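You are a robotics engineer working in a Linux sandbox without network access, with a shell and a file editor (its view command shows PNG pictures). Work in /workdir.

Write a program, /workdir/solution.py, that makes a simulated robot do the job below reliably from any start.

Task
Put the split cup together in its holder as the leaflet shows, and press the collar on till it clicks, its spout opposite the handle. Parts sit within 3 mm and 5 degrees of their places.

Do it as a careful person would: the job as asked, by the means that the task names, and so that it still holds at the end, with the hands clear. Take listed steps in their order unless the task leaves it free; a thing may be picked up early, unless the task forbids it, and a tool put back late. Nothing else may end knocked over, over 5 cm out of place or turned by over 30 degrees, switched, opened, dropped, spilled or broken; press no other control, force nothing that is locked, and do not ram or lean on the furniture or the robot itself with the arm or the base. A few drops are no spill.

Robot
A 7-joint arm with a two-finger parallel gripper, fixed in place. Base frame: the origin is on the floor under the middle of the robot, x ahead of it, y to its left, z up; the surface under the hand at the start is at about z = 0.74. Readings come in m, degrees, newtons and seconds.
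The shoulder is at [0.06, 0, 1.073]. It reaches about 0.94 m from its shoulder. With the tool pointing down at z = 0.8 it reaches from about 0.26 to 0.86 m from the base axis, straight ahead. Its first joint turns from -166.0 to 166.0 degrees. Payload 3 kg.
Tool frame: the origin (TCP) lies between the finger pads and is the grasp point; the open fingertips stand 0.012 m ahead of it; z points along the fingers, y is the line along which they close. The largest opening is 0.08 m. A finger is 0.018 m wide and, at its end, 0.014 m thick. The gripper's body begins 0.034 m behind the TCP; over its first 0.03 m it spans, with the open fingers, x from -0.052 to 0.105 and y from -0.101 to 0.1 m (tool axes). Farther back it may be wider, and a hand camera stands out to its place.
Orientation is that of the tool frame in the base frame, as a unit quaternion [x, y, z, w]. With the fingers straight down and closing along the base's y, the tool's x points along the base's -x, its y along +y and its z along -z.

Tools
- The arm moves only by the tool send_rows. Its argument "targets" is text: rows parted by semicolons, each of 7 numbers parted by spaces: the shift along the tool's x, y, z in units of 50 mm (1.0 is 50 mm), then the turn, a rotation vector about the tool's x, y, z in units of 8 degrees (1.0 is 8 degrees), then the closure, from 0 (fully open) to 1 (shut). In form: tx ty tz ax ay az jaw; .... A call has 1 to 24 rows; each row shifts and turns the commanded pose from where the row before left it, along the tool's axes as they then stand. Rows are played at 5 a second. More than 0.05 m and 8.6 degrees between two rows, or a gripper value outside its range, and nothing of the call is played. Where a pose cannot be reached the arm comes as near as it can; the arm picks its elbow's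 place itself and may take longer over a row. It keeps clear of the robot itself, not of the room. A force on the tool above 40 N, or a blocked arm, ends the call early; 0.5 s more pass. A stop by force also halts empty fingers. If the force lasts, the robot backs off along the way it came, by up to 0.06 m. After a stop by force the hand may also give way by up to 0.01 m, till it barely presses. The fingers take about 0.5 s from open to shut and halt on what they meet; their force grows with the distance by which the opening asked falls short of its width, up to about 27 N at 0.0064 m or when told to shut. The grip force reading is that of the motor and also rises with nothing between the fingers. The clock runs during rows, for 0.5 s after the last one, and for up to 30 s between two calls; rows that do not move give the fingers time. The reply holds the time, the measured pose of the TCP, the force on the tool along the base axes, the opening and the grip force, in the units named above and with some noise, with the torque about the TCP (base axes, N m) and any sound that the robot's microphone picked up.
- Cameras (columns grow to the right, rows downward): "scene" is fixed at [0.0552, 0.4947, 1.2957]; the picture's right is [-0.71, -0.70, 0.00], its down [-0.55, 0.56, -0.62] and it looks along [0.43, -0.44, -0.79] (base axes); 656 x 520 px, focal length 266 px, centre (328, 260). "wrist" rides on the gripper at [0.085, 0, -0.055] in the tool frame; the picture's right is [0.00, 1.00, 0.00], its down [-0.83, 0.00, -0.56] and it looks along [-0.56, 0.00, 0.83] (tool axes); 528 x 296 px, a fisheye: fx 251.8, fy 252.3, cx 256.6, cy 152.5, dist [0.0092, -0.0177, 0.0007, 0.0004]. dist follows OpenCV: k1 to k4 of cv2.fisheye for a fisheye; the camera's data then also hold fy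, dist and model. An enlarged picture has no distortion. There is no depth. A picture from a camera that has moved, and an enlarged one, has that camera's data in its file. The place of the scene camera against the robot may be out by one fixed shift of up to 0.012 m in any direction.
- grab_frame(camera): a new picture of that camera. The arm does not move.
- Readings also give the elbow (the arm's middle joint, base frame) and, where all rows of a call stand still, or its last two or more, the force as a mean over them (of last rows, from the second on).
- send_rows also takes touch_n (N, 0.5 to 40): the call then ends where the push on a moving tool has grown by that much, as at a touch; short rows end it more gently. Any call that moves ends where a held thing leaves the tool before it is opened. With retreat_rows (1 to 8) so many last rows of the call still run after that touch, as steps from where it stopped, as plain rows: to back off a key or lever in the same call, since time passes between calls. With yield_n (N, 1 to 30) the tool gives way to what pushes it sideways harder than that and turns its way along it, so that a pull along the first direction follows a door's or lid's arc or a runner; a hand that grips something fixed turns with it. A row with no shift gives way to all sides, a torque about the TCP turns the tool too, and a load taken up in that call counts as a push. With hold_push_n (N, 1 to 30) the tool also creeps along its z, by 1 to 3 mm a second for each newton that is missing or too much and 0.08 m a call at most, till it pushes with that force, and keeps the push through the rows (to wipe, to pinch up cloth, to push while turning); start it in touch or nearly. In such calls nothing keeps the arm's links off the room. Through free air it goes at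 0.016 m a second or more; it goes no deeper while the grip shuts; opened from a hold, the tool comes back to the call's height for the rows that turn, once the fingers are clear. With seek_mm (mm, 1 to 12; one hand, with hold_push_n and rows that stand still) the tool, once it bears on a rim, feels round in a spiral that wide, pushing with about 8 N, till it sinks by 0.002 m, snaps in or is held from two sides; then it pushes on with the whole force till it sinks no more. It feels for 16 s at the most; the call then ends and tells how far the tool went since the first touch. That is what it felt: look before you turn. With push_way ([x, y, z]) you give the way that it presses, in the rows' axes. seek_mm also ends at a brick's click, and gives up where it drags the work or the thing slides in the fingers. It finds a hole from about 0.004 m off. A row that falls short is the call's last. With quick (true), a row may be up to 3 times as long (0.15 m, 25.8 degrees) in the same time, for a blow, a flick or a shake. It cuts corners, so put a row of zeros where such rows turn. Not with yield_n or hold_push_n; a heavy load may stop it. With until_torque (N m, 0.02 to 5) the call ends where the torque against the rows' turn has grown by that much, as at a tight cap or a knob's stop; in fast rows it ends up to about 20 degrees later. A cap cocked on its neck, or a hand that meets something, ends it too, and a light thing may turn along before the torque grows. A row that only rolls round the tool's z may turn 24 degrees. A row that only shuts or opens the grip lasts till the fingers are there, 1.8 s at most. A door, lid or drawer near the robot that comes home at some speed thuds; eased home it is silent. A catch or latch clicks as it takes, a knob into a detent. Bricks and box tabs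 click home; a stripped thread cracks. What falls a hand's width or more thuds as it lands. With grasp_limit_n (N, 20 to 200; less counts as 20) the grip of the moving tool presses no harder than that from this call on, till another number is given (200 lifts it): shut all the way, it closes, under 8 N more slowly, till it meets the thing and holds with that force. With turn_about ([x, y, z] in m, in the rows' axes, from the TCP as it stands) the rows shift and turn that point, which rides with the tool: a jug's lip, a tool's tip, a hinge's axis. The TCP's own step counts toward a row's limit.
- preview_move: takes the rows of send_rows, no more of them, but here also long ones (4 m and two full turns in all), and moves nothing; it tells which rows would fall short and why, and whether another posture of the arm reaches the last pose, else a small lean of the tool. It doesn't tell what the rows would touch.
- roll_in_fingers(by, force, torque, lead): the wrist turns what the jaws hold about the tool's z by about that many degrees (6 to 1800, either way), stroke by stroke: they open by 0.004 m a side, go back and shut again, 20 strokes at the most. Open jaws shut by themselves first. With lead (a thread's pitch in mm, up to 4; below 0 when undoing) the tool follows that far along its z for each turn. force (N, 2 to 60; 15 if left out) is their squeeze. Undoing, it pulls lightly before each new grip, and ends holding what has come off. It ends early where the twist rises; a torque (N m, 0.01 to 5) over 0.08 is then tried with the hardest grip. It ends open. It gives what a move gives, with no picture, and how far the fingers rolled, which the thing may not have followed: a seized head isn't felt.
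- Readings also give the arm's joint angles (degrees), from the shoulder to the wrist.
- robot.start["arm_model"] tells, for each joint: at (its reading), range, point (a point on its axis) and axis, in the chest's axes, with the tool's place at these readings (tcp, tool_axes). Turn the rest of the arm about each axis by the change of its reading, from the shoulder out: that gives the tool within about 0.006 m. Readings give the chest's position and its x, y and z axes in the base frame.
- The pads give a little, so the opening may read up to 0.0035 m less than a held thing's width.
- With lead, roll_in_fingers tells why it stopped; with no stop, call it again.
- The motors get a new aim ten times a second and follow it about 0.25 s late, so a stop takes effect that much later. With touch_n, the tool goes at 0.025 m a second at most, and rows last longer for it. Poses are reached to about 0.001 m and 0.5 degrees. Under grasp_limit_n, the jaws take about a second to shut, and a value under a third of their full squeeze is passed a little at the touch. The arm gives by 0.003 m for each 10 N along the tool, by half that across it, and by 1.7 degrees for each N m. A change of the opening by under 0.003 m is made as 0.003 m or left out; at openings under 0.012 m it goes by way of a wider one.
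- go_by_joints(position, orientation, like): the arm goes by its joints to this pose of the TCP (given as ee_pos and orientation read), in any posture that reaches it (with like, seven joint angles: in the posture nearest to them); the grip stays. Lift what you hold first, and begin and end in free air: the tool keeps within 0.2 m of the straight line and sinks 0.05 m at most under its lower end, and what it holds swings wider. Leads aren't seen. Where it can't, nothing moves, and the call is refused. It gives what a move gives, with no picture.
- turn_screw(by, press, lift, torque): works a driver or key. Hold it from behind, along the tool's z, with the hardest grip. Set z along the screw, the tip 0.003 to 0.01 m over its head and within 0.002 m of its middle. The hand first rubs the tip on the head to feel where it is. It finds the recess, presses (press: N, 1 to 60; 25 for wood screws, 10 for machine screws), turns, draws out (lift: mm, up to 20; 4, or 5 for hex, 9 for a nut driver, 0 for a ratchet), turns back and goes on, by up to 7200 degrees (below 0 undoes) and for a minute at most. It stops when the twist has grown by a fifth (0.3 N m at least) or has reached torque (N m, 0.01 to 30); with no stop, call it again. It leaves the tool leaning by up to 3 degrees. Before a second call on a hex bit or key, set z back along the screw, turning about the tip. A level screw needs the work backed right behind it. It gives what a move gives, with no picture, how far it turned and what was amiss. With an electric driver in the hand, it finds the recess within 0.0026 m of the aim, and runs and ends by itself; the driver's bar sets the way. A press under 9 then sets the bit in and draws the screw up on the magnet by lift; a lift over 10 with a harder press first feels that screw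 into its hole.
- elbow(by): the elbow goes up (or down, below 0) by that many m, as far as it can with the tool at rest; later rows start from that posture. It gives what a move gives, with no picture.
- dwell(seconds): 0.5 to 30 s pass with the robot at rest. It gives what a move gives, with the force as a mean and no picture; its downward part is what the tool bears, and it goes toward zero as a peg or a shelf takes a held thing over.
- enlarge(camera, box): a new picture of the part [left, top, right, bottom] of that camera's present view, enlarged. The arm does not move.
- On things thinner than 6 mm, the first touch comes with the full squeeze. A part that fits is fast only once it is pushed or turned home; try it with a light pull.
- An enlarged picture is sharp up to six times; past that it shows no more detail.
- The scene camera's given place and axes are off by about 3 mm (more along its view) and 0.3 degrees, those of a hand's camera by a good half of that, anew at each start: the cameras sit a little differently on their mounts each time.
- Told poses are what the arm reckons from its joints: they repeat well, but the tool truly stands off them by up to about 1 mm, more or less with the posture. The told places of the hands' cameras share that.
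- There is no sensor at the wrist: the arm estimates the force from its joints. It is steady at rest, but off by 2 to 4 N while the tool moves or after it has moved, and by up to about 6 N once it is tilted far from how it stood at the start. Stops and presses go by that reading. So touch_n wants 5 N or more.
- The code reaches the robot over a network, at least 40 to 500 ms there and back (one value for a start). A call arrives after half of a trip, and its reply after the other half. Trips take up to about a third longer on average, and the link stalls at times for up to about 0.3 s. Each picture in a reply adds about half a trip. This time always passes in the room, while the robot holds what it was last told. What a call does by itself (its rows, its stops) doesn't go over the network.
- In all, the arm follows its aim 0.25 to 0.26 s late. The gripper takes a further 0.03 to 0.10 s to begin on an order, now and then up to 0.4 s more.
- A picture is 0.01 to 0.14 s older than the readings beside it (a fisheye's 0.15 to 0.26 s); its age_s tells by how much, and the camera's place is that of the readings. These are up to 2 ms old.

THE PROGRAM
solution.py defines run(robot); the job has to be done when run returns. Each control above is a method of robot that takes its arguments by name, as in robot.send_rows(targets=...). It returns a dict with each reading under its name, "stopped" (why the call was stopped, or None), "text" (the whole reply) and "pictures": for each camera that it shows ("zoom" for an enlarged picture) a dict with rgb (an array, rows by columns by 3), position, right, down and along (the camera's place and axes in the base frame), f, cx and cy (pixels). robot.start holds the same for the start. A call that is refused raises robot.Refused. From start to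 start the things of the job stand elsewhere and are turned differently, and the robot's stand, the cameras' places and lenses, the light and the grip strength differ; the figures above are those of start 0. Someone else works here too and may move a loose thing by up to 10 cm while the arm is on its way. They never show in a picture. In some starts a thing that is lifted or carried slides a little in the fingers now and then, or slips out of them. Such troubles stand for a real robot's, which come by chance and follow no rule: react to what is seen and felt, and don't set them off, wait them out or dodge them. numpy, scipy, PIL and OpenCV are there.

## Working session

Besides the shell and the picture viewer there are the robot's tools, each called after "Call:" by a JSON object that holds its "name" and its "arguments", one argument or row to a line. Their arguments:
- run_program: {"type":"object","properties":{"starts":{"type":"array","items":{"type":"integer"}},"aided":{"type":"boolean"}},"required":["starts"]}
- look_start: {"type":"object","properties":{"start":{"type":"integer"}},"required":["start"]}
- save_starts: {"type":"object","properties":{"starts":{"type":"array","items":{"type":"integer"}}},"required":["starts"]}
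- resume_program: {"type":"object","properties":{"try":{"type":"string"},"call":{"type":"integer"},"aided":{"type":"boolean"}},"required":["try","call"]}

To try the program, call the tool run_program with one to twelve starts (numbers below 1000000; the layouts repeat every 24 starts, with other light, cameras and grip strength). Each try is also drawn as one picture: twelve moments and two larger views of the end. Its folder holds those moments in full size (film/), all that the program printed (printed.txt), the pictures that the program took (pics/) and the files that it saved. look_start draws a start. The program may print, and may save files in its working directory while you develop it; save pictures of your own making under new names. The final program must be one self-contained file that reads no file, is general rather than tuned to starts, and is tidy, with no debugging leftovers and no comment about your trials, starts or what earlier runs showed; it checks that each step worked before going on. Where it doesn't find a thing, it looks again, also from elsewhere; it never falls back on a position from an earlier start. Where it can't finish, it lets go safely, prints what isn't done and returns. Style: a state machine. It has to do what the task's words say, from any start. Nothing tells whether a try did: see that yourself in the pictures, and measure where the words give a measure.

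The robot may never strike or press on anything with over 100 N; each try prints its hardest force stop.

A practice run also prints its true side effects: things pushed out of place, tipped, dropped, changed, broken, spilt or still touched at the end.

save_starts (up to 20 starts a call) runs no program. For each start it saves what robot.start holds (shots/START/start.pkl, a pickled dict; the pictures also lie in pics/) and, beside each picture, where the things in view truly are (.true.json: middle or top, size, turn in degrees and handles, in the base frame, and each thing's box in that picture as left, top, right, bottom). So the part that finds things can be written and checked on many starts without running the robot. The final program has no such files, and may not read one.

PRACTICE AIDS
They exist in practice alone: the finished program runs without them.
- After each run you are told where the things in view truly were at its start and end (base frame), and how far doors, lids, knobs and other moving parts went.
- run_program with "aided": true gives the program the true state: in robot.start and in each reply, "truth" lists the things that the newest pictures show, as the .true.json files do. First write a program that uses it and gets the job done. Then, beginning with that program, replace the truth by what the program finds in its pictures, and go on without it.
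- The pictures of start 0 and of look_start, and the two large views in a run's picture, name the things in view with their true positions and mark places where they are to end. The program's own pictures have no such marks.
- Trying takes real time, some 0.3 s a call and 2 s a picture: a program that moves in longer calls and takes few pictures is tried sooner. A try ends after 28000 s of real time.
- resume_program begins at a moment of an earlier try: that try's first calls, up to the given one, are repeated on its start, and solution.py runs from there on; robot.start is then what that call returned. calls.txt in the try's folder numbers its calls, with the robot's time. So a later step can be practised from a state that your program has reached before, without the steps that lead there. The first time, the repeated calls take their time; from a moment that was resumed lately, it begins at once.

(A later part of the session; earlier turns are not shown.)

```bash
cd /workdir; cat src/f_job.py
```

```text
# ---------------------------------------------------------------- choosing and measuring a hold

HOVER_Z = RIM_Z + 0.05
CARRY_GAP = 35 * MM
TOUCH_N = 10


def clearance(tool, opening, points):
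    """How far the hand stays from points; below 0 it meets them."""
    gap = opening / 2 / MM
    hand = [((-10, -gap - 15, -99), (10, gap + 15, 12)), ((-10, -gap - 32, -99), (10, gap + 32, -12)),
            ((-52, -101, -99), (35, 101, -34)), ((35, -25, -99), (105, 25, -34))]
    local = place(inverse(tool), points) / MM
    return min(np.maximum(low - local, local - high).max(1).min() for low, high in hand) * MM


def squeezed(hold, grip):
    """A part's pose in the tool once the fingers have centred it and laid its faces flat to their own."""
    faces = hold @ grip
    twist = turn(*np.degrees(np.cross(faces[:3, 1], (0, 1, 0))))
    return shifted(turned_about(hold, twist, faces[:3, 3]), np.array([0, -faces[1, 3], 0]))


@dataclass
class Plan:
    """How a part is to be taken: where it stands, and the grip on it."""
    stand: np.ndarray
    grip: np.ndarray

    @property
    def tool(self):
        return within_reach(self.stand @ self.grip)


# ---------------------------------------------------------------- the job

class Job:
    """The state machine. Each state is a method that does one step, checks it and returns the next state."""
    MOST_VISITS = 16
    LOOKOUTS = [(0, 0), (0, 0.17), (0, -0.17), (-0.15, 0), (0, 0.33), (0, -0.33)]
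    # Azimuth, distance from the shoulder's axis, height and yaw: out, round the mast and over the shoulder.
    WAY_ROUND_MAST = [(122, 0.5, 1.15, 40), (145, 0.5, 1.2, 90), (170, 0.42, 1.28, 130), (175, 0.25, 1.32, 140),
                      (175, 0.08, 1.32, 130), (60, 0.15, 1.32, 80), (70, 0.45, 1.1, 70)]
    NUDGES = [(0, 0), (0, 0), (1, 0), (-1, 0), (0, 1), (0, -1), (2, 1), (-2, -1), (2, -1), (-2, 1), (0, 2), (0, -2)]

    def __init__(self, robot):
        self.arm = Arm(robot)
        self.todo = parts_in_order()
        self.hints = self.places_to_look(robot.start)
        self.cup = self.sighting = self.plan = self.hold = None
        self.home = False       # whether the part in hand has been felt or heard to reach its seat
        self.visits, self.failed_grips, self.false_sightings = Counter(), [], []

    @property
    def part(self):
        return self.todo[0]

    def run(self):
        state = self.get_ready
        while state:
            self.visits[state] += 1
            try:
                state = state() if self.visits[state] <= self.MOST_VISITS else self.give_up()
            except (Mishap, self.arm.robot.Refused):
                state = self.recover

    # -------- the cup

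    @staticmethod
    def places_to_look(start):
        """Where the first pictures show the cup, then places all round the robot's front."""
        spots = [spot_cup(View(picture, white_of(picture))) for picture in start["pictures"].values()]
        ahead = azimuth(np.array(start["ee_pos"]))
        arc = [SHOULDER + 0.62 * heading(np.clip(ahead + by, -105, 105)) for by in (0, 35, -35, 70, -70)]
        return [spot for spot in spots if spot is not None] + arc

    def overlook(self, spot, beyond=0.0, left=0.0):
        """Takes the camera high above a spot of the table, or a little off it."""
        spot = spot + beyond * heading(azimuth(spot)) + left * heading(azimuth(spot) + 90)
        self.arm.travel(at_height(downward(spot - 0.14 * heading(azimuth(spot)), azimuth(spot)), TABLE_Z + 0.28))

    def view_cup(self, yaw, back=0.0):
        """A close picture of the cup and of the place of its handle, looking along a yaw."""
        middle = self.cup[:3, 3]
        self.arm.travel(downward(middle + 0.085 * UP - 0.02 * heading(azimuth(middle)) - back * heading(yaw), yaw))
        solids = [*CUP_BODY, place(Handle.seat, np.vstack(HANDLE_SHAPE))] if back else CUP_BODY
        return self.arm.look(solids, self.cup, 0.022)

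    def get_ready(self):
        """Frees the arm if it begins behind the mast of its stand."""
        def station(bearing, distance, z, yaw):
            return at_height(downward(SHOULDER + distance * heading(bearing), yaw), z)

        if azimuth(self.arm.tool[:3, 3]) > 90 and not self.arm.can_go(station(40, 0.45, 1.05, 40)):
            for waypoint in self.WAY_ROUND_MAST:
                self.arm.go(station(*waypoint))
        return self.survey

    def survey(self):
        if not self.hints:
            return self.give_up
        self.overlook(self.hints.pop(0))
        self.arm.raise_elbow()
        spot = spot_cup(self.arm.look())
        if spot is not None:
            self.overlook(spot)
            self.arm.white = white_of(self.arm.picture())
            spot = spot_cup(self.arm.look())
        if spot is None:
            return self.survey
        self.cup = pose(spot)
        return self.gauge

    def gauge(self):
        """Measures the rim from three sides, which gives the cup's place and the camera's in the hand."""
        arm, views, turns, rims = self.arm, [], [], []
        for by in (0, -90, 90):
            views.append(self.view_cup(azimuth(self.cup[:3, 3]) + by))
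            rim, support = fit_rim(views[-1], fit_rim(views[-1], self.cup, 14, 3)[0], 4, 3)
            if support < 0.6:
                return self.survey
            self.cup = at_height(pose(rim[:3, 3]), RIM_Z)
            turns.append(arm.tool[:3, :3])
            rims.append(rim[:3, 3] - RIM_Z * UP)
        unknowns = np.vstack([np.c_[np.eye(3)[:, :2], -rotation] for rotation in turns])
        x, y, *offset = np.linalg.lstsq(unknowns, np.concatenate(rims), rcond=None)[0]
        if length(unknowns @ [x, y, *offset] - np.concatenate(rims)) > 3 * MM:
            return self.survey
        arm.mount = arm.mount + offset
        for view, rotation in zip(views, turns):
            view.origin = view.origin + rotation @ offset
        self.cup = pose((x, y, RIM_Z), turn(z=spot_slot(views, (x, y, RIM_Z))))
        return self.inspect

    def remeasure_cup(self, view):
        """The cup has a little play in its holder. Keeps what is known of it where it doesn't show well."""
        rim, support = fit_rim(view, self.cup, 2, 0.3)
        if support > 0.7:
            self.cup = pose((*rim[:2, 3], RIM_Z), self.cup[:3, :3])

    def inspect(self):
        """Looks into the cup and turns to the first part that isn't in its seat."""
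        view = self.view_cup(bearing(-self.cup[:3, 0]), back=0.025)
        if Collar().seating(view, self.cup) == MISSING:
            self.remeasure_cup(view)
            bare = Handle().seating(view, self.cup) == MISSING
            turned, support = fit_slot(view if bare else view.without(HANDLE_SHAPE, self.cup @ Handle.seat), self.cup, 5)
            self.cup = turned if support > 0.65 else self.cup
        while self.todo:
            seating = self.part.seating(view, self.cup)
            if seating == MISSING:
                self.home = False
                return self.find
            if seating == ENTERED and not self.home:
                return self.press if isinstance(self.part, Collar) else self.push_home
            self.todo.pop(0)
            self.home, self.visits, self.failed_grips, self.false_sightings = False, Counter(), [], []
        return self.finish

    # -------- taking a part

    def sight_part(self, view, expected=None):
        """Looks for the part outside the cup, and apart from other things of its colour."""
        view = view.without(CUP_BODY, self.cup)
        if isinstance(self.part, Collar):
            view = view.without(HANDLE_SHAPE, self.cup @ Handle.seat)
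        if isinstance(self.part, Handle):
            collar = Collar().sight(view)
            if collar and collar.score > 0.6:
                view = view.without(COLLAR_SHAPE, collar.pose)
        return self.part.sight(view, expected)

    def find(self):
        for beyond, left in self.LOOKOUTS:
            self.overlook(self.cup[:3, 3], beyond, left)
            view = self.arm.look()
            for false in self.false_sightings[:-1]:
                view = view.without(false.rest.shape, false.pose)
            self.sighting = self.sight_part(view)
            if self.sighting and self.sighting.score > 0.4:
                return self.approach
        return self.give_up

    def obstacles(self):
        """Points along the top edges of what stands in the hand's way."""
        side = np.linspace(-68, 68, 15)
        holder = [(x, y, -50) for a in side for b in (-68, 68) for x, y in ((a, b), (b, a))]
        points = [*CUP_RIM, *SLOT_BLOCK, np.array(holder) * MM]
        if isinstance(self.part, Collar):
            points.append(place(Handle.seat, np.vstack(HANDLE_SHAPE)))
        return place(self.cup, np.vstack(points))

    def best_plan(self):
        """The grip that the arm reaches, here and at the cup, with the most room for the hand."""
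        part, obstacles = self.part, self.obstacles()

        def cost(plan):
            take, put = plan.stand @ plan.grip, self.cup @ part.seat @ plan.grip
            strain = sum(awkwardness(tool) / 5 + max(0.01 - spare_reach(tool), 0) * 100 - spare_reach(tool)
                         for tool in (take, put))
            squeeze = max(0.012 - clearance(plan.tool, part.opening, obstacles), 0) * 400
            failures = sum(length(change_between(take, tool)) < 6 for tool in self.failed_grips)
            return strain + squeeze + 2 * failures + length(change_between(take, self.arm.tool)) / 2000

        plans = [(Plan(self.sighting.pose @ pose(rotation=turn(z=yaw)), grip), drawback)
                 for grip, drawback in part.grips for yaw in part.alike]
        return min(plans, key=lambda plan: cost(plan[0]) + plan[1])[0]

    def approach(self):
        """Hovers over the part and looks closely, till it is where the hand expects it."""
        arm, last = self.arm, self.sighting
        hover = at_height(self.best_plan().tool, HOVER_Z)
        arm.opening = self.part.opening
        arm.travel(hover)
        self.sighting = self.sight_part(arm.look(self.part.shape, last.pose, 0.025), last.middle)
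        if not self.sighting or self.sighting.score < 0.6:
            self.false_sightings.append(last)
            return self.find
        self.plan = self.best_plan()
        miss = change_between(hover, at_height(self.plan.tool, HOVER_Z))
        return self.grasp if length(miss[:3]) < 12 and length(miss[3:]) < 12 else self.approach

    def holding(self):
        return -3 * MM < self.arm.width - self.part.thickness < 2 * MM and self.arm.width > 0.8 * MM

    def view_held(self):
        corners = np.vstack(self.part.shape)
        return self.arm.look([corners, corners - 0.025 * UP], self.arm.tool @ self.hold, 0.006)

    def let_go(self):
        """Opens the fingers and draws them back."""
        self.hold = None
        self.arm.set_opening(self.part.opening)
        self.arm.go(advanced(self.arm.aim, -0.03))
        self.arm.rise(HOVER_Z)

    def grasp(self):
        arm, part, tool = self.arm, self.part, self.plan.tool
        arm.go(advanced(tool, tool[2, 3] - HOVER_Z + 0.01))
        arm.go(tool, step=0.005, touch=TOUCH_N)
        if arm.tool[2, 3] < tool[2, 3] + 2.5 * MM:
            arm.set_opening(0)
            self.hold = squeezed(inverse(arm.tool) @ self.plan.stand, self.plan.grip)
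            if self.holding():
                found, support = fit([self.view_held()], part.shape, part.colour, arm.tool @ self.hold,
                                     part.grip_spread, 3)
                if support > 0.25:
                    self.hold = squeezed(inverse(arm.tool) @ found, self.plan.grip)
                    return self.lift
        self.failed_grips.append(self.plan.stand @ self.plan.grip)
        self.let_go()
        return self.find

    def measure_hold(self, view):
        """Measures the part in the fingers, where it may have slid down. Tells whether it is still there."""
        part, held = self.part, self.arm.tool @ self.hold
        found, support = fit([view], part.shape, part.colour, held, part.held_spread, 2)
        slid = max((fit([view], part.shape, part.colour, shifted(held, -drop * MM * held[:3, 2]), part.slid_spread, 3)
                    for drop in (2, 8, 14, 20)), key=lambda trial: trial[1])
        if slid[1] > support + 0.08:
            found, support = slid
        self.hold = inverse(self.arm.tool) @ found
        return self.holding() and support > 0.4

    def carry_height(self):
        """The tool's height at which the held part is clear of the cup and of the other parts."""
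        lowest = place(self.arm.tool @ self.hold, np.vstack(self.part.shape))[:, 2].min()
        return self.arm.tool[2, 3] + RIM_Z + CARRY_GAP - lowest

    def lift(self):
        self.arm.go(advanced(self.arm.aim, -0.025), step=0.008)
        self.arm.rise(self.carry_height())
        if self.measure_hold(self.view_held()) and self.part.overlap(self.hold) > self.part.least_overlap:
            return self.align
        return self.put_back if self.holding() else self.recover

    def put_back(self):
        """Sets a part that is badly held down where it stood, to take it anew."""
        tool = within_reach(self.plan.stand @ inverse(self.hold), self.plan.stand[:3, 3])
        self.arm.rise(self.carry_height())
        self.arm.go(at_height(advanced(tool, -0.03), self.carry_height()))
        self.arm.go(advanced(tool, -0.03), step=0.01, touch=TOUCH_N)
        self.arm.go(advanced(tool, 1 * MM), step=0.004, touch=TOUCH_N, pressing=True)
        self.let_go()
        return self.find

    # -------- fitting it

    def entry(self):
        """The tool's pose at which the held part just enters, the point that does, and how far to go on."""
        part, jams = self.part, self.visits[self.insert] - 1
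        nudge = np.array(self.NUDGES[jams % len(self.NUDGES)] if jams > 0 else (0, 0)) * 0.7 * MM
        entry = self.cup @ shifted(part.seat, np.r_[nudge, part.travel])
        upright, mouth, depth = entry @ inverse(self.hold), place(entry, part.mouth), part.deepest(self.hold)
        if spare_reach(advanced(upright, depth)) < 0.004:
            depth = min(depth, part.least_depth + 5 * MM)
        return within_reach(upright, mouth, depth), mouth, depth

    def align(self):
        """Carries the part over its seat and measures both once more."""
        arm, part = self.arm, self.part
        arm.rise(self.carry_height())
        above = self.entry()[0]
        arm.go(advanced(above, -CARRY_GAP - (RIM_Z - (above @ self.hold)[2, 3])))
        if not self.measure_hold(self.view_held()):
            return self.put_back if self.holding() else self.recover
        self.remeasure_cup(arm.look(CUP_RIM, self.cup).without(part.shape, arm.tool @ self.hold))
        return self.insert

    def insert(self):
        """Leads the part in, and lets go only once it has sunk far enough to stay."""
        arm, part = self.arm, self.part
        tool, mouth, depth = self.entry()
        arm.go(advanced(tool, -CARRY_GAP))
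        for attempt in range(5):
            if attempt:
                arm.go(advanced(tool, -6 * MM))
            if arm.go(advanced(tool, -2.5 * MM), step=0.004, touch=TOUCH_N):
                break
            miss = (place(arm.tool @ self.hold, part.mouth) - mouth) @ tool[:3, :2]
            if length(miss) < part.play:
                break
        arm.go(advanced(tool, depth), step=0.003, touch=TOUCH_N, pressing=True)
        sunk = (place(arm.tool @ self.hold, part.mouth) - mouth) @ tool[:3, 2]
        if sunk < part.least_depth:
            arm.go(advanced(tool, -0.02), step=0.01)
            return self.align
        self.home = isinstance(part, Handle) and sunk > part.travel - 1.5 * MM
        self.let_go()
        return self.inspect

    def push_home(self):
        """Pushes a part that stands proud down with shut fingers."""
        arm, seat = self.arm, self.cup @ self.part.seat
        top = place(seat, self.part.height * UP)
        tool = within_reach(downward(top + FINGERTIP * UP, bearing(-seat[:3, 0])), top)
        arm.opening = 0
        arm.travel(shifted(tool, 0.065 * UP))
        touched = arm.go(shifted(tool, -8 * MM * UP), step=0.003, touch=12, pressing=True)
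        self.home = touched and abs(arm.tool[2, 3] - tool[2, 3]) < 2 * MM
        arm.rise(RIM_Z + 0.08)
        return self.inspect if touched else self.find

    def press(self):
        """Presses on the collar's ledge, with one finger on either side, a little harder each time till it clicks."""
        arm, ledge = self.arm, place(self.cup @ Collar.seat, 11.5 * MM * UP)
        yaw = azimuth(ledge) + 45 * ((self.visits[self.press] - 1) % 4)
        tool = within_reach(downward(ledge + FINGERTIP * UP, yaw), ledge)
        arm.opening = 71 * MM
        arm.travel(shifted(tool, 0.05 * UP))
        arm.go(shifted(tool, 0.02 * UP))
        arm.go(shifted(tool, -8 * MM * UP), step=0.003, touch=6, pressing=True)
        for stroke in (7, 2, 2, 2, 2):
            if "snap" not in arm.heard:
                arm.go(shifted(arm.aim, -stroke * MM * UP), step=0.002, pressing=True)
        self.home = "snap" in arm.heard
        arm.rise(RIM_Z + 0.08)
        return self.inspect

    # -------- ends and mishaps

    def recover(self):
        """After a blocked move or a slip: backs off, and finds out how things stand."""
        self.arm.rise(RIM_Z + 0.08)
        if self.hold is not None and self.holding():
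            return self.align
        self.hold = None
        return self.survey if self.cup is None else self.inspect

    def finish(self):
        self.arm.rise(RIM_Z + 0.15)
        print("Done: the dividers and the handle are in their seats, and the collar has clicked.")

    def give_up(self):
        with suppress(Mishap, self.arm.robot.Refused):
            if self.hold is not None:
                self.put_back()
        with suppress(Mishap, self.arm.robot.Refused):
            self.arm.rise(RIM_Z + 0.15)
        print("Not done:", ", ".join(part.name for part in self.todo))


def run(robot):
    Job(robot).run()
```

```bash
cd /workdir; cat src/d_arm.py src/e_parts.py
```

```text
# ---------------------------------------------------------------- the arm

SHOULDER = np.array([0.06, 0.0, 1.073])
CAMERA_MOUNT = np.array([0.085, 0.0, -0.055])
FINGERS_DOWN = np.diag([-1.0, 1.0, -1.0])
EASY_YAWS = (-97, 178)
FULL_OPENING = 0.08
FINGERTIP = 0.012


def azimuth(point):
    return bearing(point - SHOULDER)


def downward(position, yaw):
    """The tool with its fingers straight down and its camera looking along a yaw."""
    return pose(position, turn(z=yaw) @ FINGERS_DOWN)


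def yaw_and_tilt(tool):
    """The tool's yaw, counted within the wrist's range, and its tilt as a rotation vector."""
    back = -tool[:3, 2]
    axis = np.cross(UP, back)
    tilt = axis / max(length(axis), 1e-9) * angle_between(UP, back)
    return wrap(bearing(-turn(*-tilt) @ tool[:3, 0]), azimuth(tool[:3, 3]) + 45), tilt


def awkwardness(tool):
    """By how much the tool's yaw lies outside the range that the wrist takes with ease."""
    yaw = yaw_and_tilt(tool)[0] - azimuth(tool[:3, 3])
    return abs(yaw - np.clip(yaw, *EASY_YAWS))


def spare_reach(tool):
    """How far the wrist stays short of the stretched arm's length."""
    flange = tool[:3, 3] - 0.2104 * tool[:3, 2] - SHOULDER
    along = flange @ tool[:3, 2]
    return 0.7193 - np.hypot(along, length(flange - along * tool[:3, 2]) - 0.088)


def within_reach(tool, pivot=None, stroke=0.0):
    """The tool, leaned outward about a pivot just so far that the arm reaches it and a stroke beyond."""
    pivot = tool[:3, 3] if pivot is None else pivot
    for lean in np.arange(0, 40, 0.25):
        leaned = turned_about(tool, turn(*heading(azimuth(pivot) - 90) * lean), pivot)
        if spare_reach(advanced(leaned, stroke)) > 0.004:
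            break
    return leaned


def advanced(tool, by):
    return shifted(tool, by * tool[:3, 2])


def at_height(tool, z):
    return shifted(tool, (z - tool[2, 3]) * UP)


def path_between(start, target, step):
    """Poses along a straight line, with the wrist turning the way that keeps it within its range."""
    ends = np.array([np.r_[tool[:3, 3], np.hstack(yaw_and_tilt(tool))] for tool in (start, target)])
    way = ends[1] - ends[0]
    count = int(max(length(way[:3]) / step, (abs(way[3]) + length(way[4:])) / 7)) + 1
    return [turned_about(downward(row[:3], row[3]), turn(*row[4:]), row[:3])
            for row in np.linspace(*ends, count + 1)[1:]]


class Mishap(Exception):
    """A move ended early: the arm was blocked or fell short, or what it held left the fingers."""


class Arm:
    """Moves the tool to poses of the base frame, and takes pictures with the wrist camera."""

    def __init__(self, robot):
        self.robot = robot
        self.read(robot.start)
        self.aim, self.opening, self.mount = self.tool, FULL_OPENING, CAMERA_MOUNT
        self.white = white_of(robot.start["pictures"]["wrist"])
        self.first_view, self.first_tool = View(robot.start["pictures"]["wrist"], self.white), self.tool

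    def read(self, reply):
        self.tool = pose(reply["ee_pos"], Rotation.from_quat(reply["orientation"]).as_matrix())
        self.width, self.heard = reply["width"], str(reply.get("heard", ""))

    def rows(self, poses):
        steps = [change_between(before, after) for before, after in zip([self.aim, *poses], poses)]
        rows = [[*step[:3] / 50, *step[3:] / 8, 1 - self.opening / FULL_OPENING] for step in steps]
        return "; ".join(" ".join(f"{x:.5f}" for x in row) for row in rows)

    def play(self, poses, touch=None):
        """Plays a row for each pose. Tells whether a touch of the given force ended them."""
        guard = {"touch_n": touch} if touch else {}
        for first in range(0, len(poses), 24):
            batch = poses[first:first + 24]
            reply = self.robot.send_rows(targets=self.rows(batch), **guard)
            self.read(reply)
            stopped = reply["stopped"] or ("fell short" if length(change_between(batch[-1], self.tool)) > 20 else "")
            self.aim = self.tool if stopped else batch[-1]
            if "as much as was asked" in stopped:
                return True
            if stopped:
                raise Mishap(stopped)
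        return False

    def go(self, target, step=0.03, touch=None, pressing=False):
        """Moves straight to a pose and stands still. Tells whether a touch ended the move."""
        target = within_reach(target)
        touched = self.play([*path_between(self.aim, target, step), target], touch)
        if not touched and not pressing:
            # Rows are steps from the last aim, so what is known of that aim is kept true to the readings.
            miss = change_between(self.aim, self.tool)
            self.aim = moved(self.aim, miss * (0.4 if length(miss[:3]) < 1.5 else 1))
        return touched

    def can_go(self, target):
        return "fall short" not in self.robot.preview_move(targets=self.rows([target]))["text"]

    def raise_elbow(self):
        """Takes the posture in which the arm stands in one upright plane, if there is a way to it."""
        ahead = azimuth(self.tool[:3, 3])
        with suppress(self.robot.Refused):
            self.read(self.robot.go_by_joints(
                position=self.tool[:3, 3].tolist(), orientation=Rotation.from_matrix(self.tool[:3, :3]).as_quat().tolist(),
                like=[ahead, -10, 0, 130, 0, 60, ahead - yaw_and_tilt(self.tool)[0]]))
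            self.aim = self.tool

    def rise(self, z):
        if self.aim[2, 3] < z - 0.005:
            self.go(at_height(self.aim, z))

    def travel(self, target):
        """Goes to a pose by way of a height at which the hand is clear of the work."""
        self.rise(min(target[2, 3], RIM_Z + 0.08))
        self.go(target)

    def set_opening(self, opening):
        self.opening = opening
        self.play([self.aim] * 2)

    def picture(self, points=None, margin=0.0):
        """The wrist camera's whole picture, or the enlarged part of it that holds the points and a margin."""
        if points is None:
            return self.robot.grab_frame(camera="wrist")["pictures"]["wrist"]
        points = place(self.first_tool @ inverse(self.tool), points)
        pixels, border = self.first_view.project(points), margin * self.first_view.scale(points.mean(0))
        size = np.array(self.first_view.size[::-1])
        low = np.clip(pixels.min(0) - border, 0, size - 40)
        high = np.clip(pixels.max(0) + border, low + 40, size)
        return self.robot.enlarge(camera="wrist", box=[int(x) for x in (*low, *high)])["pictures"]["zoom"]

    def look(self, solids=None, frame=None, margin=0.01):
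        """A view of everything, or a close one of solids that stand at a pose."""
        picture = self.picture() if solids is None else self.picture(place(frame, np.vstack(solids)), margin)
        return View(picture, self.white, place(self.tool, self.mount)).without(finger_shape(self.width), self.tool)


# ---------------------------------------------------------------- the parts

MISSING, ENTERED, SEATED = "missing", "entered", "seated"


class Part:
    """A part of the cup. Its seat is a pose in the cup's frame; grips are tool poses in its own frame."""
    name: str
    colour: tuple
    shape: list
    rests: list
    least_area: float       # of its patch in a picture
    seat: np.ndarray
    grips: list             # with what speaks against each
    thickness: float        # where it is gripped
    opening: float          # of the fingers around it
    height: float
    least_overlap: float    # with the fingers, for it to be carried on
    mouth: np.ndarray       # the point of it that enters first
    travel: float           # from entering to its seat
    least_depth: float      # before it may be let go
    play: float             # with which it enters
    grip_spread: tuple      # of its pose: as it is gripped,
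    held_spread: tuple      # as it is carried,
    slid_spread: tuple      # and after sliding in the fingers
    alike = (0,)            # turns that leave it the same

    def sight(self, view, expected=None):
        """The best sighting of the part in a picture, or None; of two alike, the one near where it is expected."""
        def merit(sighting):
            return sighting.score - (0 if expected is None else 2 * min(length(sighting.middle - expected), 0.06))

        def best_from(seeds):
            rough = [s for seed in seeds for rest in self.rests for s in match(view, self.colour, rest, seed)[:3]]
            return [refined(view, self.colour, s) for s in sorted(rough, key=merit)[-6:] if s.score > 0.2]

        found = best_from(patches(view, self.colour, self.least_area))
        again = [max(found, key=merit).middle] if found else []
        found += best_from(view.project(point) for point in again + ([] if expected is None else [expected]))
        best = max(found, key=merit, default=None)
        if best and expected is not None:
            # From close above all of it shows, even what stands in a slot.
            best = refined(view, self.colour, replace(best, rest=replace(best.rest, shape=self.shape)))
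        return best

    def deepest(self, hold):
        """How far the part is led in while it is held."""
        return self.travel + 2 * MM

    def overlap(self, hold):
        """How far the fingers reach down the part."""
        return self.height - place(inverse(hold), (0, 0, FINGERTIP))[2]

    def seating(self, view, cup):
        """What a picture of the cup tells: the part is missing, has entered, or is plainly in its seat."""
        raise NotImplementedError


class Divider(Part):
    thickness, opening, height, least_overlap = 3 * MM, 12 * MM, 58 * MM, 8 * MM
    mouth, travel, least_depth, play = np.zeros(3), 58 * MM, 8 * MM, 0.6 * MM
    least_area, alike = 1.2e-4, (0, 180)
    grips = [(downward((0, 0, 40 * MM), 180), 0), (downward((0, 0, 48 * MM), 180), 1)]
    grip_spread, held_spread, slid_spread = (2, 1, .05, 2, .1, 1), (.05, .5, .5, .5, .05, .5), (.05, 1, 5, 1, .05, 1)

    def __init__(self, kind, colour, size, slot):
        self.name, self.colour, self.shape = f"{kind} divider", colour, divider_shape(size)
        self.seat = pose((0, slot * 17 * MM, -58 * MM))
        self.top = box((-size / 2, size / 2), (-1.5, 1.5), (58,))
        above_block = [box((-size / 2, size / 2), (-1.5, 1.5), (16, 58))]
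        self.rests = [Rest("upright", above_block, np.eye(3), TABLE_Z + 22 * MM, range(0, 180, 3),
                           (5, 5, 0.1, 2, 0.1, 8))]

    def deepest(self, hold):
        return self.height - self.overlap(hold) - 2 * MM

    def seating(self, view, cup):
        seat = cup @ self.seat
        if view.share(self.colour, view.draw([self.top], seat)[0]) < 0.4:
            return MISSING
        above = view.draw([self.top], shifted(seat, 4 * MM * UP))[0] > grown(view.draw(self.shape, seat)[0], 4)
        return ENTERED if view.share(self.colour, above) > 0.35 else SEATED


class Handle(Part):
    name, colour, shape, least_area = "handle", PURPLE, HANDLE_SHAPE, 3e-4
    rests = [Rest("upright", shape, np.eye(3), TABLE_Z)]
    seat = pose((77.15 * MM, 0, -41.5 * MM))
    thickness, opening, height, least_overlap = 13.6 * MM, 32 * MM, 32 * MM, 7 * MM
    mouth, travel, least_depth, play = np.array([-21.25 * MM, 0, 0]), 33 * MM, 8 * MM, 0.3 * MM
    grips = [(downward((1 * MM, 0, z * MM), yaw), (z - 20) / 10 + (180 - yaw) / 500)
             for z in (20, 28, 36) for yaw in (180, 0)]
    grip_spread, held_spread, slid_spread = (2, .5, .05, 1, .1, 1), (.1, .3, .2, .3, .1, .3), (.5, .5, 5, 1, 1, 1)

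    def seating(self, view, cup):
        trials = [fit([view], self.shape[2:], self.colour, shifted(cup @ self.seat, rise * MM * UP),
                      (.5, 2, 5, 1, 1, 2), 3) for rise in (0, 10, 20)]
        return ENTERED if max(support for _, support in trials) > 0.5 else MISSING


class Collar(Part):
    name, colour, shape, least_area = "collar", PURPLE, COLLAR_SHAPE, 1e-3
    rests = [Rest("upright", shape, np.eye(3), TABLE_Z)]
    seat = pose((0, 0, -7.5 * MM))
    thickness, opening, height, least_overlap = 3 * MM, 16 * MM, 23.7 * MM, 7.5 * MM
    mouth, travel, least_depth, play = np.zeros(3), 7.5 * MM, 4 * MM, 0.4 * MM
    grips = [(downward((55.25 * heading(angle) + 24 * UP) * MM, angle + side), 0)
             for angle in range(-140, 141, 10) for side in (90, -90)]
    grip_spread, held_spread, slid_spread = (2, 2, .5, 2, 2, 2), (1, 1, 1, 1.5, 1.5, 1.5), (2, 2, 5, 3, 3, 2)

    def seating(self, view, cup):
        seat = cup @ self.seat
        found, support = fit([view], self.shape, self.colour, seat, (1, 1, 2, 2, 2, 3))
        miss = change_between(seat, found)
        return ENTERED if support > 0.6 and length(miss[:3]) < 3 and length(miss[3:]) < 4 else MISSING


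def parts_in_order():
    """The parts in the order of the leaflet."""
    return [Divider("long", RED, 99, 0), Divider("medium", TEAL, 92, 1), Divider("medium", TEAL, 92, -1),
            Divider("short", YELLOW, 69, 2), Divider("short", YELLOW, 69, -2), Handle(), Collar()]
```

```bash
cd /workdir; cat src/a_geometry.py src/b_view.py src/c_find.py
```

```text
"""Put the split cup together: five dividers, the handle, and the collar pressed on till it clicks.

Parts are found by fitting their outlines to pictures of the wrist camera. A state machine (Job)
takes each part through finding, grasping, checking the hold, fitting and checking the result.
Lengths are in metres and angles in degrees; part drawings are written in millimetres.
"""
import copy
import itertools
from collections import Counter
from contextlib import suppress
from dataclasses import dataclass, replace

import cv2
import numpy as np
from scipy.ndimage import map_coordinates
from scipy.spatial.transform import Rotation

MM = 0.001
UP = np.array([0.0, 0.0, 1.0])


# ---------------------------------------------------------------- poses (4 x 4 matrices)

def pose(position=(0, 0, 0), rotation=np.eye(3)):
    matrix = np.eye(4)
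    matrix[:3, :3], matrix[:3, 3] = rotation, position
    return matrix


def turn(x=0.0, y=0.0, z=0.0):
    """The rotation matrix of a rotation vector."""
    return Rotation.from_rotvec([x, y, z], degrees=True).as_matrix()


def rotation_vector(rotation):
    return Rotation.from_matrix(rotation).as_rotvec(degrees=True)


def inverse(frame):
    return np.linalg.inv(frame)


def place(frame, points):
    """Points given in a frame, in the frame's parent."""
    return np.asarray(points) @ frame[:3, :3].T + frame[:3, 3]


def shifted(frame, by):
    return pose(frame[:3, 3] + by, frame[:3, :3])


def turned_about(frame, rotation, pivot):
    return pose(pivot + rotation @ (frame[:3, 3] - pivot), rotation @ frame[:3, :3])


def moved(frame, change):
    """A frame shifted (mm) and turned along and about its own axes."""
    return frame @ pose(change[:3] * MM, turn(*change[3:]))


def change_between(before, after):
    step = inverse(before) @ after
    return np.r_[step[:3, 3] / MM, Rotation.from_matrix(step[:3, :3]).as_rotvec(degrees=True)]


def heading(yaw):
    return np.array([np.cos(np.radians(yaw)), np.sin(np.radians(yaw)), 0.0])


def bearing(vector):
    return float(np.degrees(np.arctan2(vector[1], vector[0])))


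def wrap(angle, middle=0.0, period=360.0):
    return (angle - middle + period / 2) % period - period / 2 + middle


def length(vector):
    return float(np.linalg.norm(vector))


def angle_between(a, b):
    return float(np.degrees(np.arctan2(length(np.cross(a, b)), np.dot(a, b))))


# ---------------------------------------------------------------- shapes (lists of convex solids)

def box(xs, ys, zs, bevel=0.0):
    """The corners of a box, its edges cut back by a bevel."""
    corners = np.array(list(itertools.product(xs, ys, zs)), float)
    if bevel:
        inward = np.sign(corners.mean(0) - corners) * bevel
        corners = np.vstack([corners + inward * keep for keep in 1 - np.eye(3)])
    return corners * MM


def ring(radii, zs, first=0.0, last=360.0, step=7.5):
    """A ring, or an arc of one, as a row of wedges."""
    angles = np.radians(np.linspace(first, last, round((last - first) / step) + 1))
    return [np.array([(r * np.cos(a), r * np.sin(a), z) for a in pair for r in radii for z in zs]) * MM
            for pair in zip(angles, angles[1:])]


def both_sides(solid):
    return [solid, solid * (1, -1, 1)]


def prism(outline, zs):
    return np.array([(x, y, z) for x, y in outline for z in zs]) * MM


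def divider_shape(size):
    """A plate whose two lower corners are cut off."""
    half = size / 2
    return [np.vstack([box((-half, half), (-1.5, 1.5), (3, 58)), box((3 - half, half - 3), (-1.5, 1.5), (0,))])]


# A part's frame lies in the middle of its foot; x runs the way that the cup's x does when it is fitted.
HANDLE_SHAPE = [box((-23, -19.5), (-8, 8), (0, 32), 0.45), box((-20.5, -10.5), (-3.9, 3.9), (2, 32), 0.4),
                box((-12, 22.5), (-6.8, 6.8), (21.3, 32), 1.15), box((13, 22.5), (-6.8, 6.8), (0.3, 30), 1.15)]
COLLAR_SHAPE = (ring((53.75, 56.75), (0, 23.7), -157.5, 157.5) + ring((53.75, 56.75), (0, 11.5), 157.5, 202.5)
                + ring((46, 55), (7.9, 11.5)) + [box((55, 64), (-11.4, 11.4), (0, 11.5), 0.5)]
                + both_sides(prism([(-50.3, 21.2), (-51.7, 23.6), (-71, 8.2), (-72.4, 10.6)], (8, 23.7)))
                + [prism([(-50.3, 21.2), (-50.3, -21.2), (-71.9, 9), (-71.9, -9)], (9, 11.5))])

# The cup's frame lies in the middle of its rim, x toward the handle's slot.
CUP_BODY = [np.vstack(ring((53,), (-50, 0)))]
CUP_RIM = [np.vstack(pair) for pair in zip(ring((50, 52.2), (0,), step=5), ring((53.15,), (-1,), step=5))]
SLOT_BLOCK = [box((52, 61), (-11.5, 11.5), (-44.5, -8.5))]
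SLOT_FACES = (both_sides(box((53.5, 61), (8.55, 11.5), (-8.5,))) + both_sides(box((58.25, 61), (4.55, 8.55), (-8.5,)))
              + both_sides(box((61,), (4.55, 11.5), (-44.5, -8.5))) + [box((61,), (-11.5, 11.5), (-44.5, -41.5))])


def finger_shape(opening):
    """Both fingers, in the tool's frame."""
    gap = opening / 2 / MM
    link = np.array([(x, gap + y, z) for x in (-10, 10) for y, z in ((8, -8), (15, -8), (17, -34), (32, -34))])
    return both_sides(box((-9, 9), (gap, gap + 14), (-9, 10))) + both_sides(link * MM)


# ---------------------------------------------------------------- pictures

# Colours as (hue, its tolerance, least saturation, most saturation), with the white put right.
PURPLE, RED = (275, 45, 0.22, 2), (12, 12, 0.62, 2)
YELLOW, TEAL = (50, 14, 0.58, 2), (172, 28, 0.18, 2)
BROWN, GREY = (24, 6, 0.35, 0.65), (0, 360, -1, 0.16)


class View:
    """A picture and its camera, with the colour cast (white) taken out."""

    def __init__(self, picture, white, origin=None):
        self.rgb = cv2.GaussianBlur((picture["rgb"] / white).astype(np.float32), (0, 0), 0.7)
        self.hsv = cv2.cvtColor(self.rgb / 255, cv2.COLOR_RGB2HSV)
        self.size = self.rgb.shape[:2]
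        self.hidden = np.zeros(self.size, bool)
        self.origin = np.asarray(picture["position"] if origin is None else origin, float)
        self.axes = np.array([picture["right"], picture["down"], picture["along"]], float)
        self.focal = np.array([picture["f"], picture.get("fy", picture["f"])], float)
        self.centre = np.array([picture["cx"], picture["cy"]], float) - 0.5
        self.fisheye = picture["dist"] if picture.get("model") == "fisheye" else None
        self.maps = {}

    def likeness(self, colour):
        """How much each pixel has this colour, from 0 to 1."""
        if colour not in self.maps:
            hue, tolerance, least, most = colour
            h, s, v = np.moveaxis(self.hsv, -1, 0)
            margins = [(tolerance - abs(wrap(h - hue))) / 4, (s - least) / 0.08, (most - s) / 0.08, (v - 0.07) / 0.04]
            self.maps[colour] = np.clip(np.min(margins, 0) + 0.5, 0, 1)
        return self.maps[colour]

    def radius(self, angle):
        """How far from the centre, in focal lengths, a ray at this angle to the axis falls."""
        if self.fisheye is None:
            return np.tan(np.minimum(angle, 1.5))
        return angle * np.polyval([*self.fisheye[::-1], 1.0], angle ** 2)

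    def project(self, points):
        local = (np.asarray(points) - self.origin) @ self.axes.T
        aside = np.linalg.norm(local[..., :2], axis=-1, keepdims=True) + 1e-12
        angle = np.minimum(np.arctan2(aside, local[..., 2:]), 1.6)
        return self.centre + self.focal * self.radius(angle) * local[..., :2] / aside

    def on_level(self, pixel, z):
        """The point at height z that a pixel shows, or None if it looks past that level."""
        aside = (np.asarray(pixel, float) - self.centre) / self.focal + 1e-9
        angles = np.linspace(0, 1.45, 600)
        angle = np.interp(length(aside), self.radius(angles), angles)
        ray = np.r_[np.sin(angle) * aside / length(aside), np.cos(angle)] @ self.axes
        return self.origin + ray * (z - self.origin[2]) / ray[2] if ray[2] < -0.2 else None

    def scale(self, point):
        """Pixels to the metre at a point."""
        return self.focal[0] / length(point - self.origin)

    def shows(self, pixels):
        within = ((pixels >= 2) & (pixels <= np.array(self.size[::-1]) - 3)).all(-1)
        return within & (sample(self.hidden.view(np.uint8), pixels) < 0.5)

    def draw(self, solids, frame):
        """The mask that solids cover, and the hull of each as (corner numbers, pixels)."""
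        mask, hulls = np.zeros(self.size, np.uint8), []
        pixels = self.project(place(frame, np.vstack(solids))).astype(np.float32)
        for corners in np.split(pixels, np.cumsum([len(solid) for solid in solids])[:-1]):
            order = cv2.convexHull(corners, returnPoints=False)[:, 0]
            cv2.fillConvexPoly(mask, np.rint(corners[order] * 16).astype(np.int32), 1, shift=4)
            hulls.append((order, corners[order]))
        return mask, hulls

    def without(self, solids, frame):
        """The same view with what these solids cover left out of all measuring."""
        view = copy.copy(self)
        view.hidden = self.hidden | (grown(self.draw(solids, frame)[0], 4) > 0)
        return view

    def share(self, colour, mask):
        """How much of a mask has this colour."""
        return float(self.likeness(colour)[mask > 0].mean()) if mask.any() else 0.0

    def outline(self, solids, frame):
        """Points on the visible outline of solids, in their own frame, and its outward normals."""
        mask, hulls = self.draw(solids, frame)
        ends = np.vstack([np.stack([solid[order], solid[np.roll(order, -1)]], 1)
                          for solid, (order, _) in zip(solids, hulls)])
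        runs = np.vstack([np.roll(corners, -1, 0) - corners for _, corners in hulls])
        spans = np.linalg.norm(runs, axis=1) + 1e-9
        counts = np.clip(np.rint(spans / 3), 0, 60).astype(int)
        edge = np.repeat(np.arange(len(counts)), counts)
        share = (np.arange(len(edge)) - np.repeat(np.cumsum(counts) - counts, counts) + 0.5) / counts[edge]
        points = ends[edge, 0] + share[:, None] * (ends[edge, 1] - ends[edge, 0])
        normals = (runs[:, ::-1] * (1, -1) / spans[:, None])[edge]
        pixels = self.project(place(frame, points))
        keep = self.shows(pixels) & (sample(mask, pixels + 2.2 * normals) < 0.3)
        return points[keep], normals[keep]

    def edges(self, pixels, normals, colour, reach):
        """Where along each normal the thing ends, and how clearly. With no colour: where it gets darker."""
        steps = np.arange(-reach - 3, reach + 4)
        line = pixels[:, None] + steps[:, None] * normals[:, None]
        rgb = sample(self.rgb, line)
        slope = np.linalg.norm(rgb[:, 2:] - rgb[:, :-2], axis=-1)
        if colour is None:
            level = np.log(rgb.sum(-1) + 30)
            drop = (level[:, 2:-4] - level[:, 4:-2]) * 6
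        else:
            level = sample(self.likeness(colour), line)
            drop = np.maximum(level[:, :-6], level[:, 1:-5]) - np.minimum(level[:, 5:-1], level[:, 6:])
        peak = (slope[:, 2:-2] >= slope[:, 1:-3]) & (slope[:, 2:-2] >= slope[:, 3:-1])
        clear = np.clip(drop, 0, 1) * peak * slope[:, 2:-2] / (slope[:, 2:-2] + 12) * self.shows(line[:, 3:-3])
        best = np.argmax(clear * np.exp(-0.5 * (steps[3:-3] / reach) ** 2), 1)
        rows = np.arange(len(best))
        before, at, after = (slope[rows, best + k] for k in (1, 2, 3))
        between = np.clip((after - before) / (2 * np.maximum(2 * at - before - after, 1e-6)), -0.5, 0.5)
        return steps[3:-3][best] + between, clear[rows, best]


def sample(image, pixels):
    """Values of a picture at pixels given as (..., 2), between the pixels' centres too."""
    if image.ndim == 3:
        return np.stack([sample(image[..., channel], pixels) for channel in range(3)], -1)
    return map_coordinates(image, [pixels[..., 1], pixels[..., 0]], np.float32, order=1, mode="nearest")


def grown(mask, by):
    return cv2.dilate(mask, cv2.getStructuringElement(cv2.MORPH_ELLIPSE, (2 * by + 1, 2 * by + 1)))


def white_of(picture):
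    """The colour cast of a picture, from its bright and nearly grey pixels."""
    rgb = cv2.blur(picture["rgb"].astype(np.float32), (5, 5)).reshape(-1, 3)
    rgb = rgb[(rgb.min(1) > 80) & (rgb.max(1) < 250)]
    white = np.ones(3)
    for limit in (0.26, 0.18, 0.12):
        even = rgb / white
        pale = rgb[even.min(1) > (1 - limit) * even.max(1)]
        if len(pale) > 200:
            white = np.median(pale / pale.mean(1, keepdims=True), 0)
    return white


# ---------------------------------------------------------------- fitting shapes to pictures

def fit(views, solids, colour, guess, spread, reach=4.0):
    """Moves a guessed pose till the solids' outline lies on edges of the pictures.

    The spread tells how far the guess may be off along (mm) and about its own axes, the reach how
    far (mm) to look for edges at first. Gives the pose and the share of the outline that was found.
    """
    change, spread, support = np.zeros(6), np.asarray(spread, float), 0.0
    for stage in (1, 1, 0.6, 0.35, 0.2, 0):
        frame, marks = moved(guess, change), []
        for view in views:
            points, normals = view.outline(solids, frame)
            pixels = view.project(place(frame, points))
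            span = int(np.clip(reach * MM * stage * view.scale(frame[:3, 3]), 3, 40))
            offsets, clear = view.edges(pixels, normals, colour, span)
            # A long straight edge counts for little more than a short one.
            shares = 1 / ((normals @ normals.T > 0.97).sum(1) + 8)
            marks.append((view, points, normals, (pixels * normals).sum(1) + offsets, clear, shares, 0 * shares + span))
        targets, clear, shares, spans = (np.concatenate([mark[k] for mark in marks]) for k in (3, 4, 5, 6))
        if len(targets) < 12:
            return guess, 0.0

        def misses(trial):
            return targets - np.concatenate([(view.project(place(moved(guess, trial), points)) * normals).sum(1)
                                             for view, points, normals, *_ in marks])

        miss = misses(change)
        slopes = np.stack([(miss - misses(change + 0.05 * axis)) / 0.05 for axis in np.eye(6)], 1)
        step = np.zeros(6)
        for softness in (1, 0.6, 0.35, 0.35):
            weights = 25 * shares * clear / (1 + ((miss - slopes @ step) / (softness * spans)) ** 2) ** 2
            weighted = slopes.T * weights
            step = np.linalg.solve(weighted @ slopes + np.diag(spread ** -2), weighted @ miss - change / spread ** 2)
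        change += step
        support = float(np.average((clear > 0.15) & (abs(miss - slopes @ step) < 1.5), weights=shares))
    return moved(guess, change), support


def stencil(view, solids, frame):
    """Weights that add up to 1 over the solids and to -1 over a band around them."""
    mask = view.draw(solids, frame)[0]
    band = grown(mask, int(np.clip(3 * MM * view.scale(frame[:3, 3]), 2, 12))) - mask
    mask, band = mask * ~view.hidden, band * ~view.hidden
    return (mask / max(mask.sum(), 1) - band / max(band.sum(), 1)).astype(np.float32)


def agreement(view, solids, colour, frame):
    """1 where the colour fills the solids' outline and no more, 0 where it has nothing to do with it."""
    return float((stencil(view, solids, frame) * view.likeness(colour)).sum())


# ---------------------------------------------------------------- finding the cup

TABLE_Z = 0.74
RIM_Z = TABLE_Z + 0.068
HOLDER_Z = TABLE_Z + 0.018


def spot_cup(view):
    """The middle of a grey disc of the cup's size in a brown holder, or None."""
    cell = 0.004
    xs, ys = np.meshgrid(np.arange(-0.9, 1.0, cell), np.arange(-0.95, 0.95, cell))
    radii = np.hypot(*np.meshgrid(*[np.arange(-18, 19) * cell] * 2))
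    disc, band = radii < 0.050, (radii > 0.057) & (radii < 0.067)

    def mean_over(area, colour, z):
        pixels = view.project(np.dstack([xs, ys, np.full_like(xs, z)]))
        level = sample(view.likeness(colour), pixels) * view.shows(pixels)
        return cv2.filter2D(level, -1, area / area.sum())

    rim = mean_over(disc, GREY, RIM_Z) - mean_over(band, GREY, RIM_Z)
    score = rim * np.minimum(mean_over(band, BROWN, HOLDER_Z) / 0.3, 1)
    best = np.unravel_index(np.argmax(score), score.shape)
    return np.array([xs[best], ys[best], RIM_Z]) if score[best] > 0.3 else None


def fit_rim(view, cup, reach=4.0, rise=1.0):
    """The cup's pose with its place measured anew, and how much of the rim bears that out."""
    return fit([view], CUP_RIM, None, cup, (reach, reach, rise, 0.1, 0.1, 0.01), reach)


def spot_slot(views, middle):
    """The cup's yaw, roughly: the side on which something grey stands out from its body."""
    clear = [(view, grown(view.draw(CUP_BODY, pose(middle))[0], 3) == 0) for view in views]

    def greyness(yaw):
        masks = [(view, free & (view.draw(SLOT_BLOCK, pose(middle, turn(z=yaw)))[0] > 0)) for view, free in clear]
        return sum((view.likeness(GREY)[mask] - 0.6).sum() for view, mask in masks)

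    return max(range(0, 360, 3), key=greyness)


def fit_slot(view, cup, doubt):
    """The cup's pose with its yaw measured on the handle's slot, and how much of the slot bears that out."""
    trials = [fit([view], SLOT_FACES, None, cup @ pose(rotation=turn(z=yaw)), (0.1, 0.05, 0.1, 0.01, 0.01, 2), 1.0)
              for yaw in np.arange(-doubt, doubt + 0.1, 1.0)]
    turned, support = max(trials, key=lambda trial: trial[1])
    return pose(cup[:3, 3], turn(z=bearing(turned[:3, 0]))), support


# ---------------------------------------------------------------- finding loose parts

@dataclass
class Rest:
    """A way for a part to stand: what shows of it, how it is turned, and the height it stands on."""
    name: str
    shape: list
    rotation: np.ndarray
    level: float
    yaws: range = range(0, 360, 10)
    spread: tuple = (5, 5, 0.6, 0.3, 0.3, 8)

    def at(self, spot, yaw):
        """The part's pose when the middle of what shows of it lies over a spot."""
        rotation = turn(z=yaw) @ self.rotation
        corners = np.vstack(self.shape) @ rotation.T
        middle = rotation @ middle_of(self.shape)
        return pose([spot[0] - middle[0], spot[1] - middle[1], self.level - corners[:, 2].min()], rotation)


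@dataclass
class Sighting:
    rest: Rest
    pose: np.ndarray
    score: float

    @property
    def middle(self):
        return place(self.pose, middle_of(self.rest.shape))


def middle_of(solids):
    corners = np.vstack(solids)
    return (corners.min(0) + corners.max(0)) / 2


def patches(view, colour, least_area):
    """The middles (pixels) of the patches of a colour that aren't printed on white paper."""
    coloured = np.uint8((view.likeness(colour) > 0.5) & ~view.hidden)
    count, labels, stats, middles = cv2.connectedComponentsWithStats(coloured)
    for label in range(1, count):
        spot = view.on_level(middles[label], TABLE_Z + 0.02)
        if spot is None or stats[label, cv2.CC_STAT_AREA] < least_area * view.scale(spot) ** 2:
            continue
        mask = np.uint8(labels == label)
        around = (grown(mask, 6) > grown(mask, 3)) & ~view.hidden
        if view.share(GREY, around) < 0.6:
            yield middles[label]


def match(view, colour, rest, pixel):
    """Poses near a pixel in which a part fits the colour there, the best first."""
    height = place(rest.at((0, 0), 0), middle_of(rest.shape))[2]
    spot = view.on_level(pixel, height)
    if spot is None:
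        return []
    slack = int(0.035 * view.scale(spot))
    level = np.pad(view.likeness(colour), slack)
    found = []
    for yaw in rest.yaws:
        weights = stencil(view, rest.shape, rest.at(spot, yaw))
        left, top, wide, high = cv2.boundingRect(np.uint8(weights != 0))
        if not wide:
            continue
        scores = cv2.matchTemplate(level[top:top + high + 2 * slack, left:left + wide + 2 * slack],
                                   weights[top:top + high, left:left + wide], cv2.TM_CCORR)
        _, score, _, where = cv2.minMaxLoc(scores)
        there = view.on_level(pixel + np.array(where) - slack, height)
        if there is not None:
            found.append(Sighting(rest, rest.at(there, yaw), score))
    return sorted(found, key=lambda sighting: -sighting.score)


def refined(view, colour, sighting):
    """A sighting fitted to a picture, scored by its colour and its outline alike."""
    rest = sighting.rest
    frame, support = fit([view], rest.shape, colour, sighting.pose, rest.spread)
    return Sighting(rest, frame, (support + agreement(view, rest.shape, colour, frame)) / 2)
```

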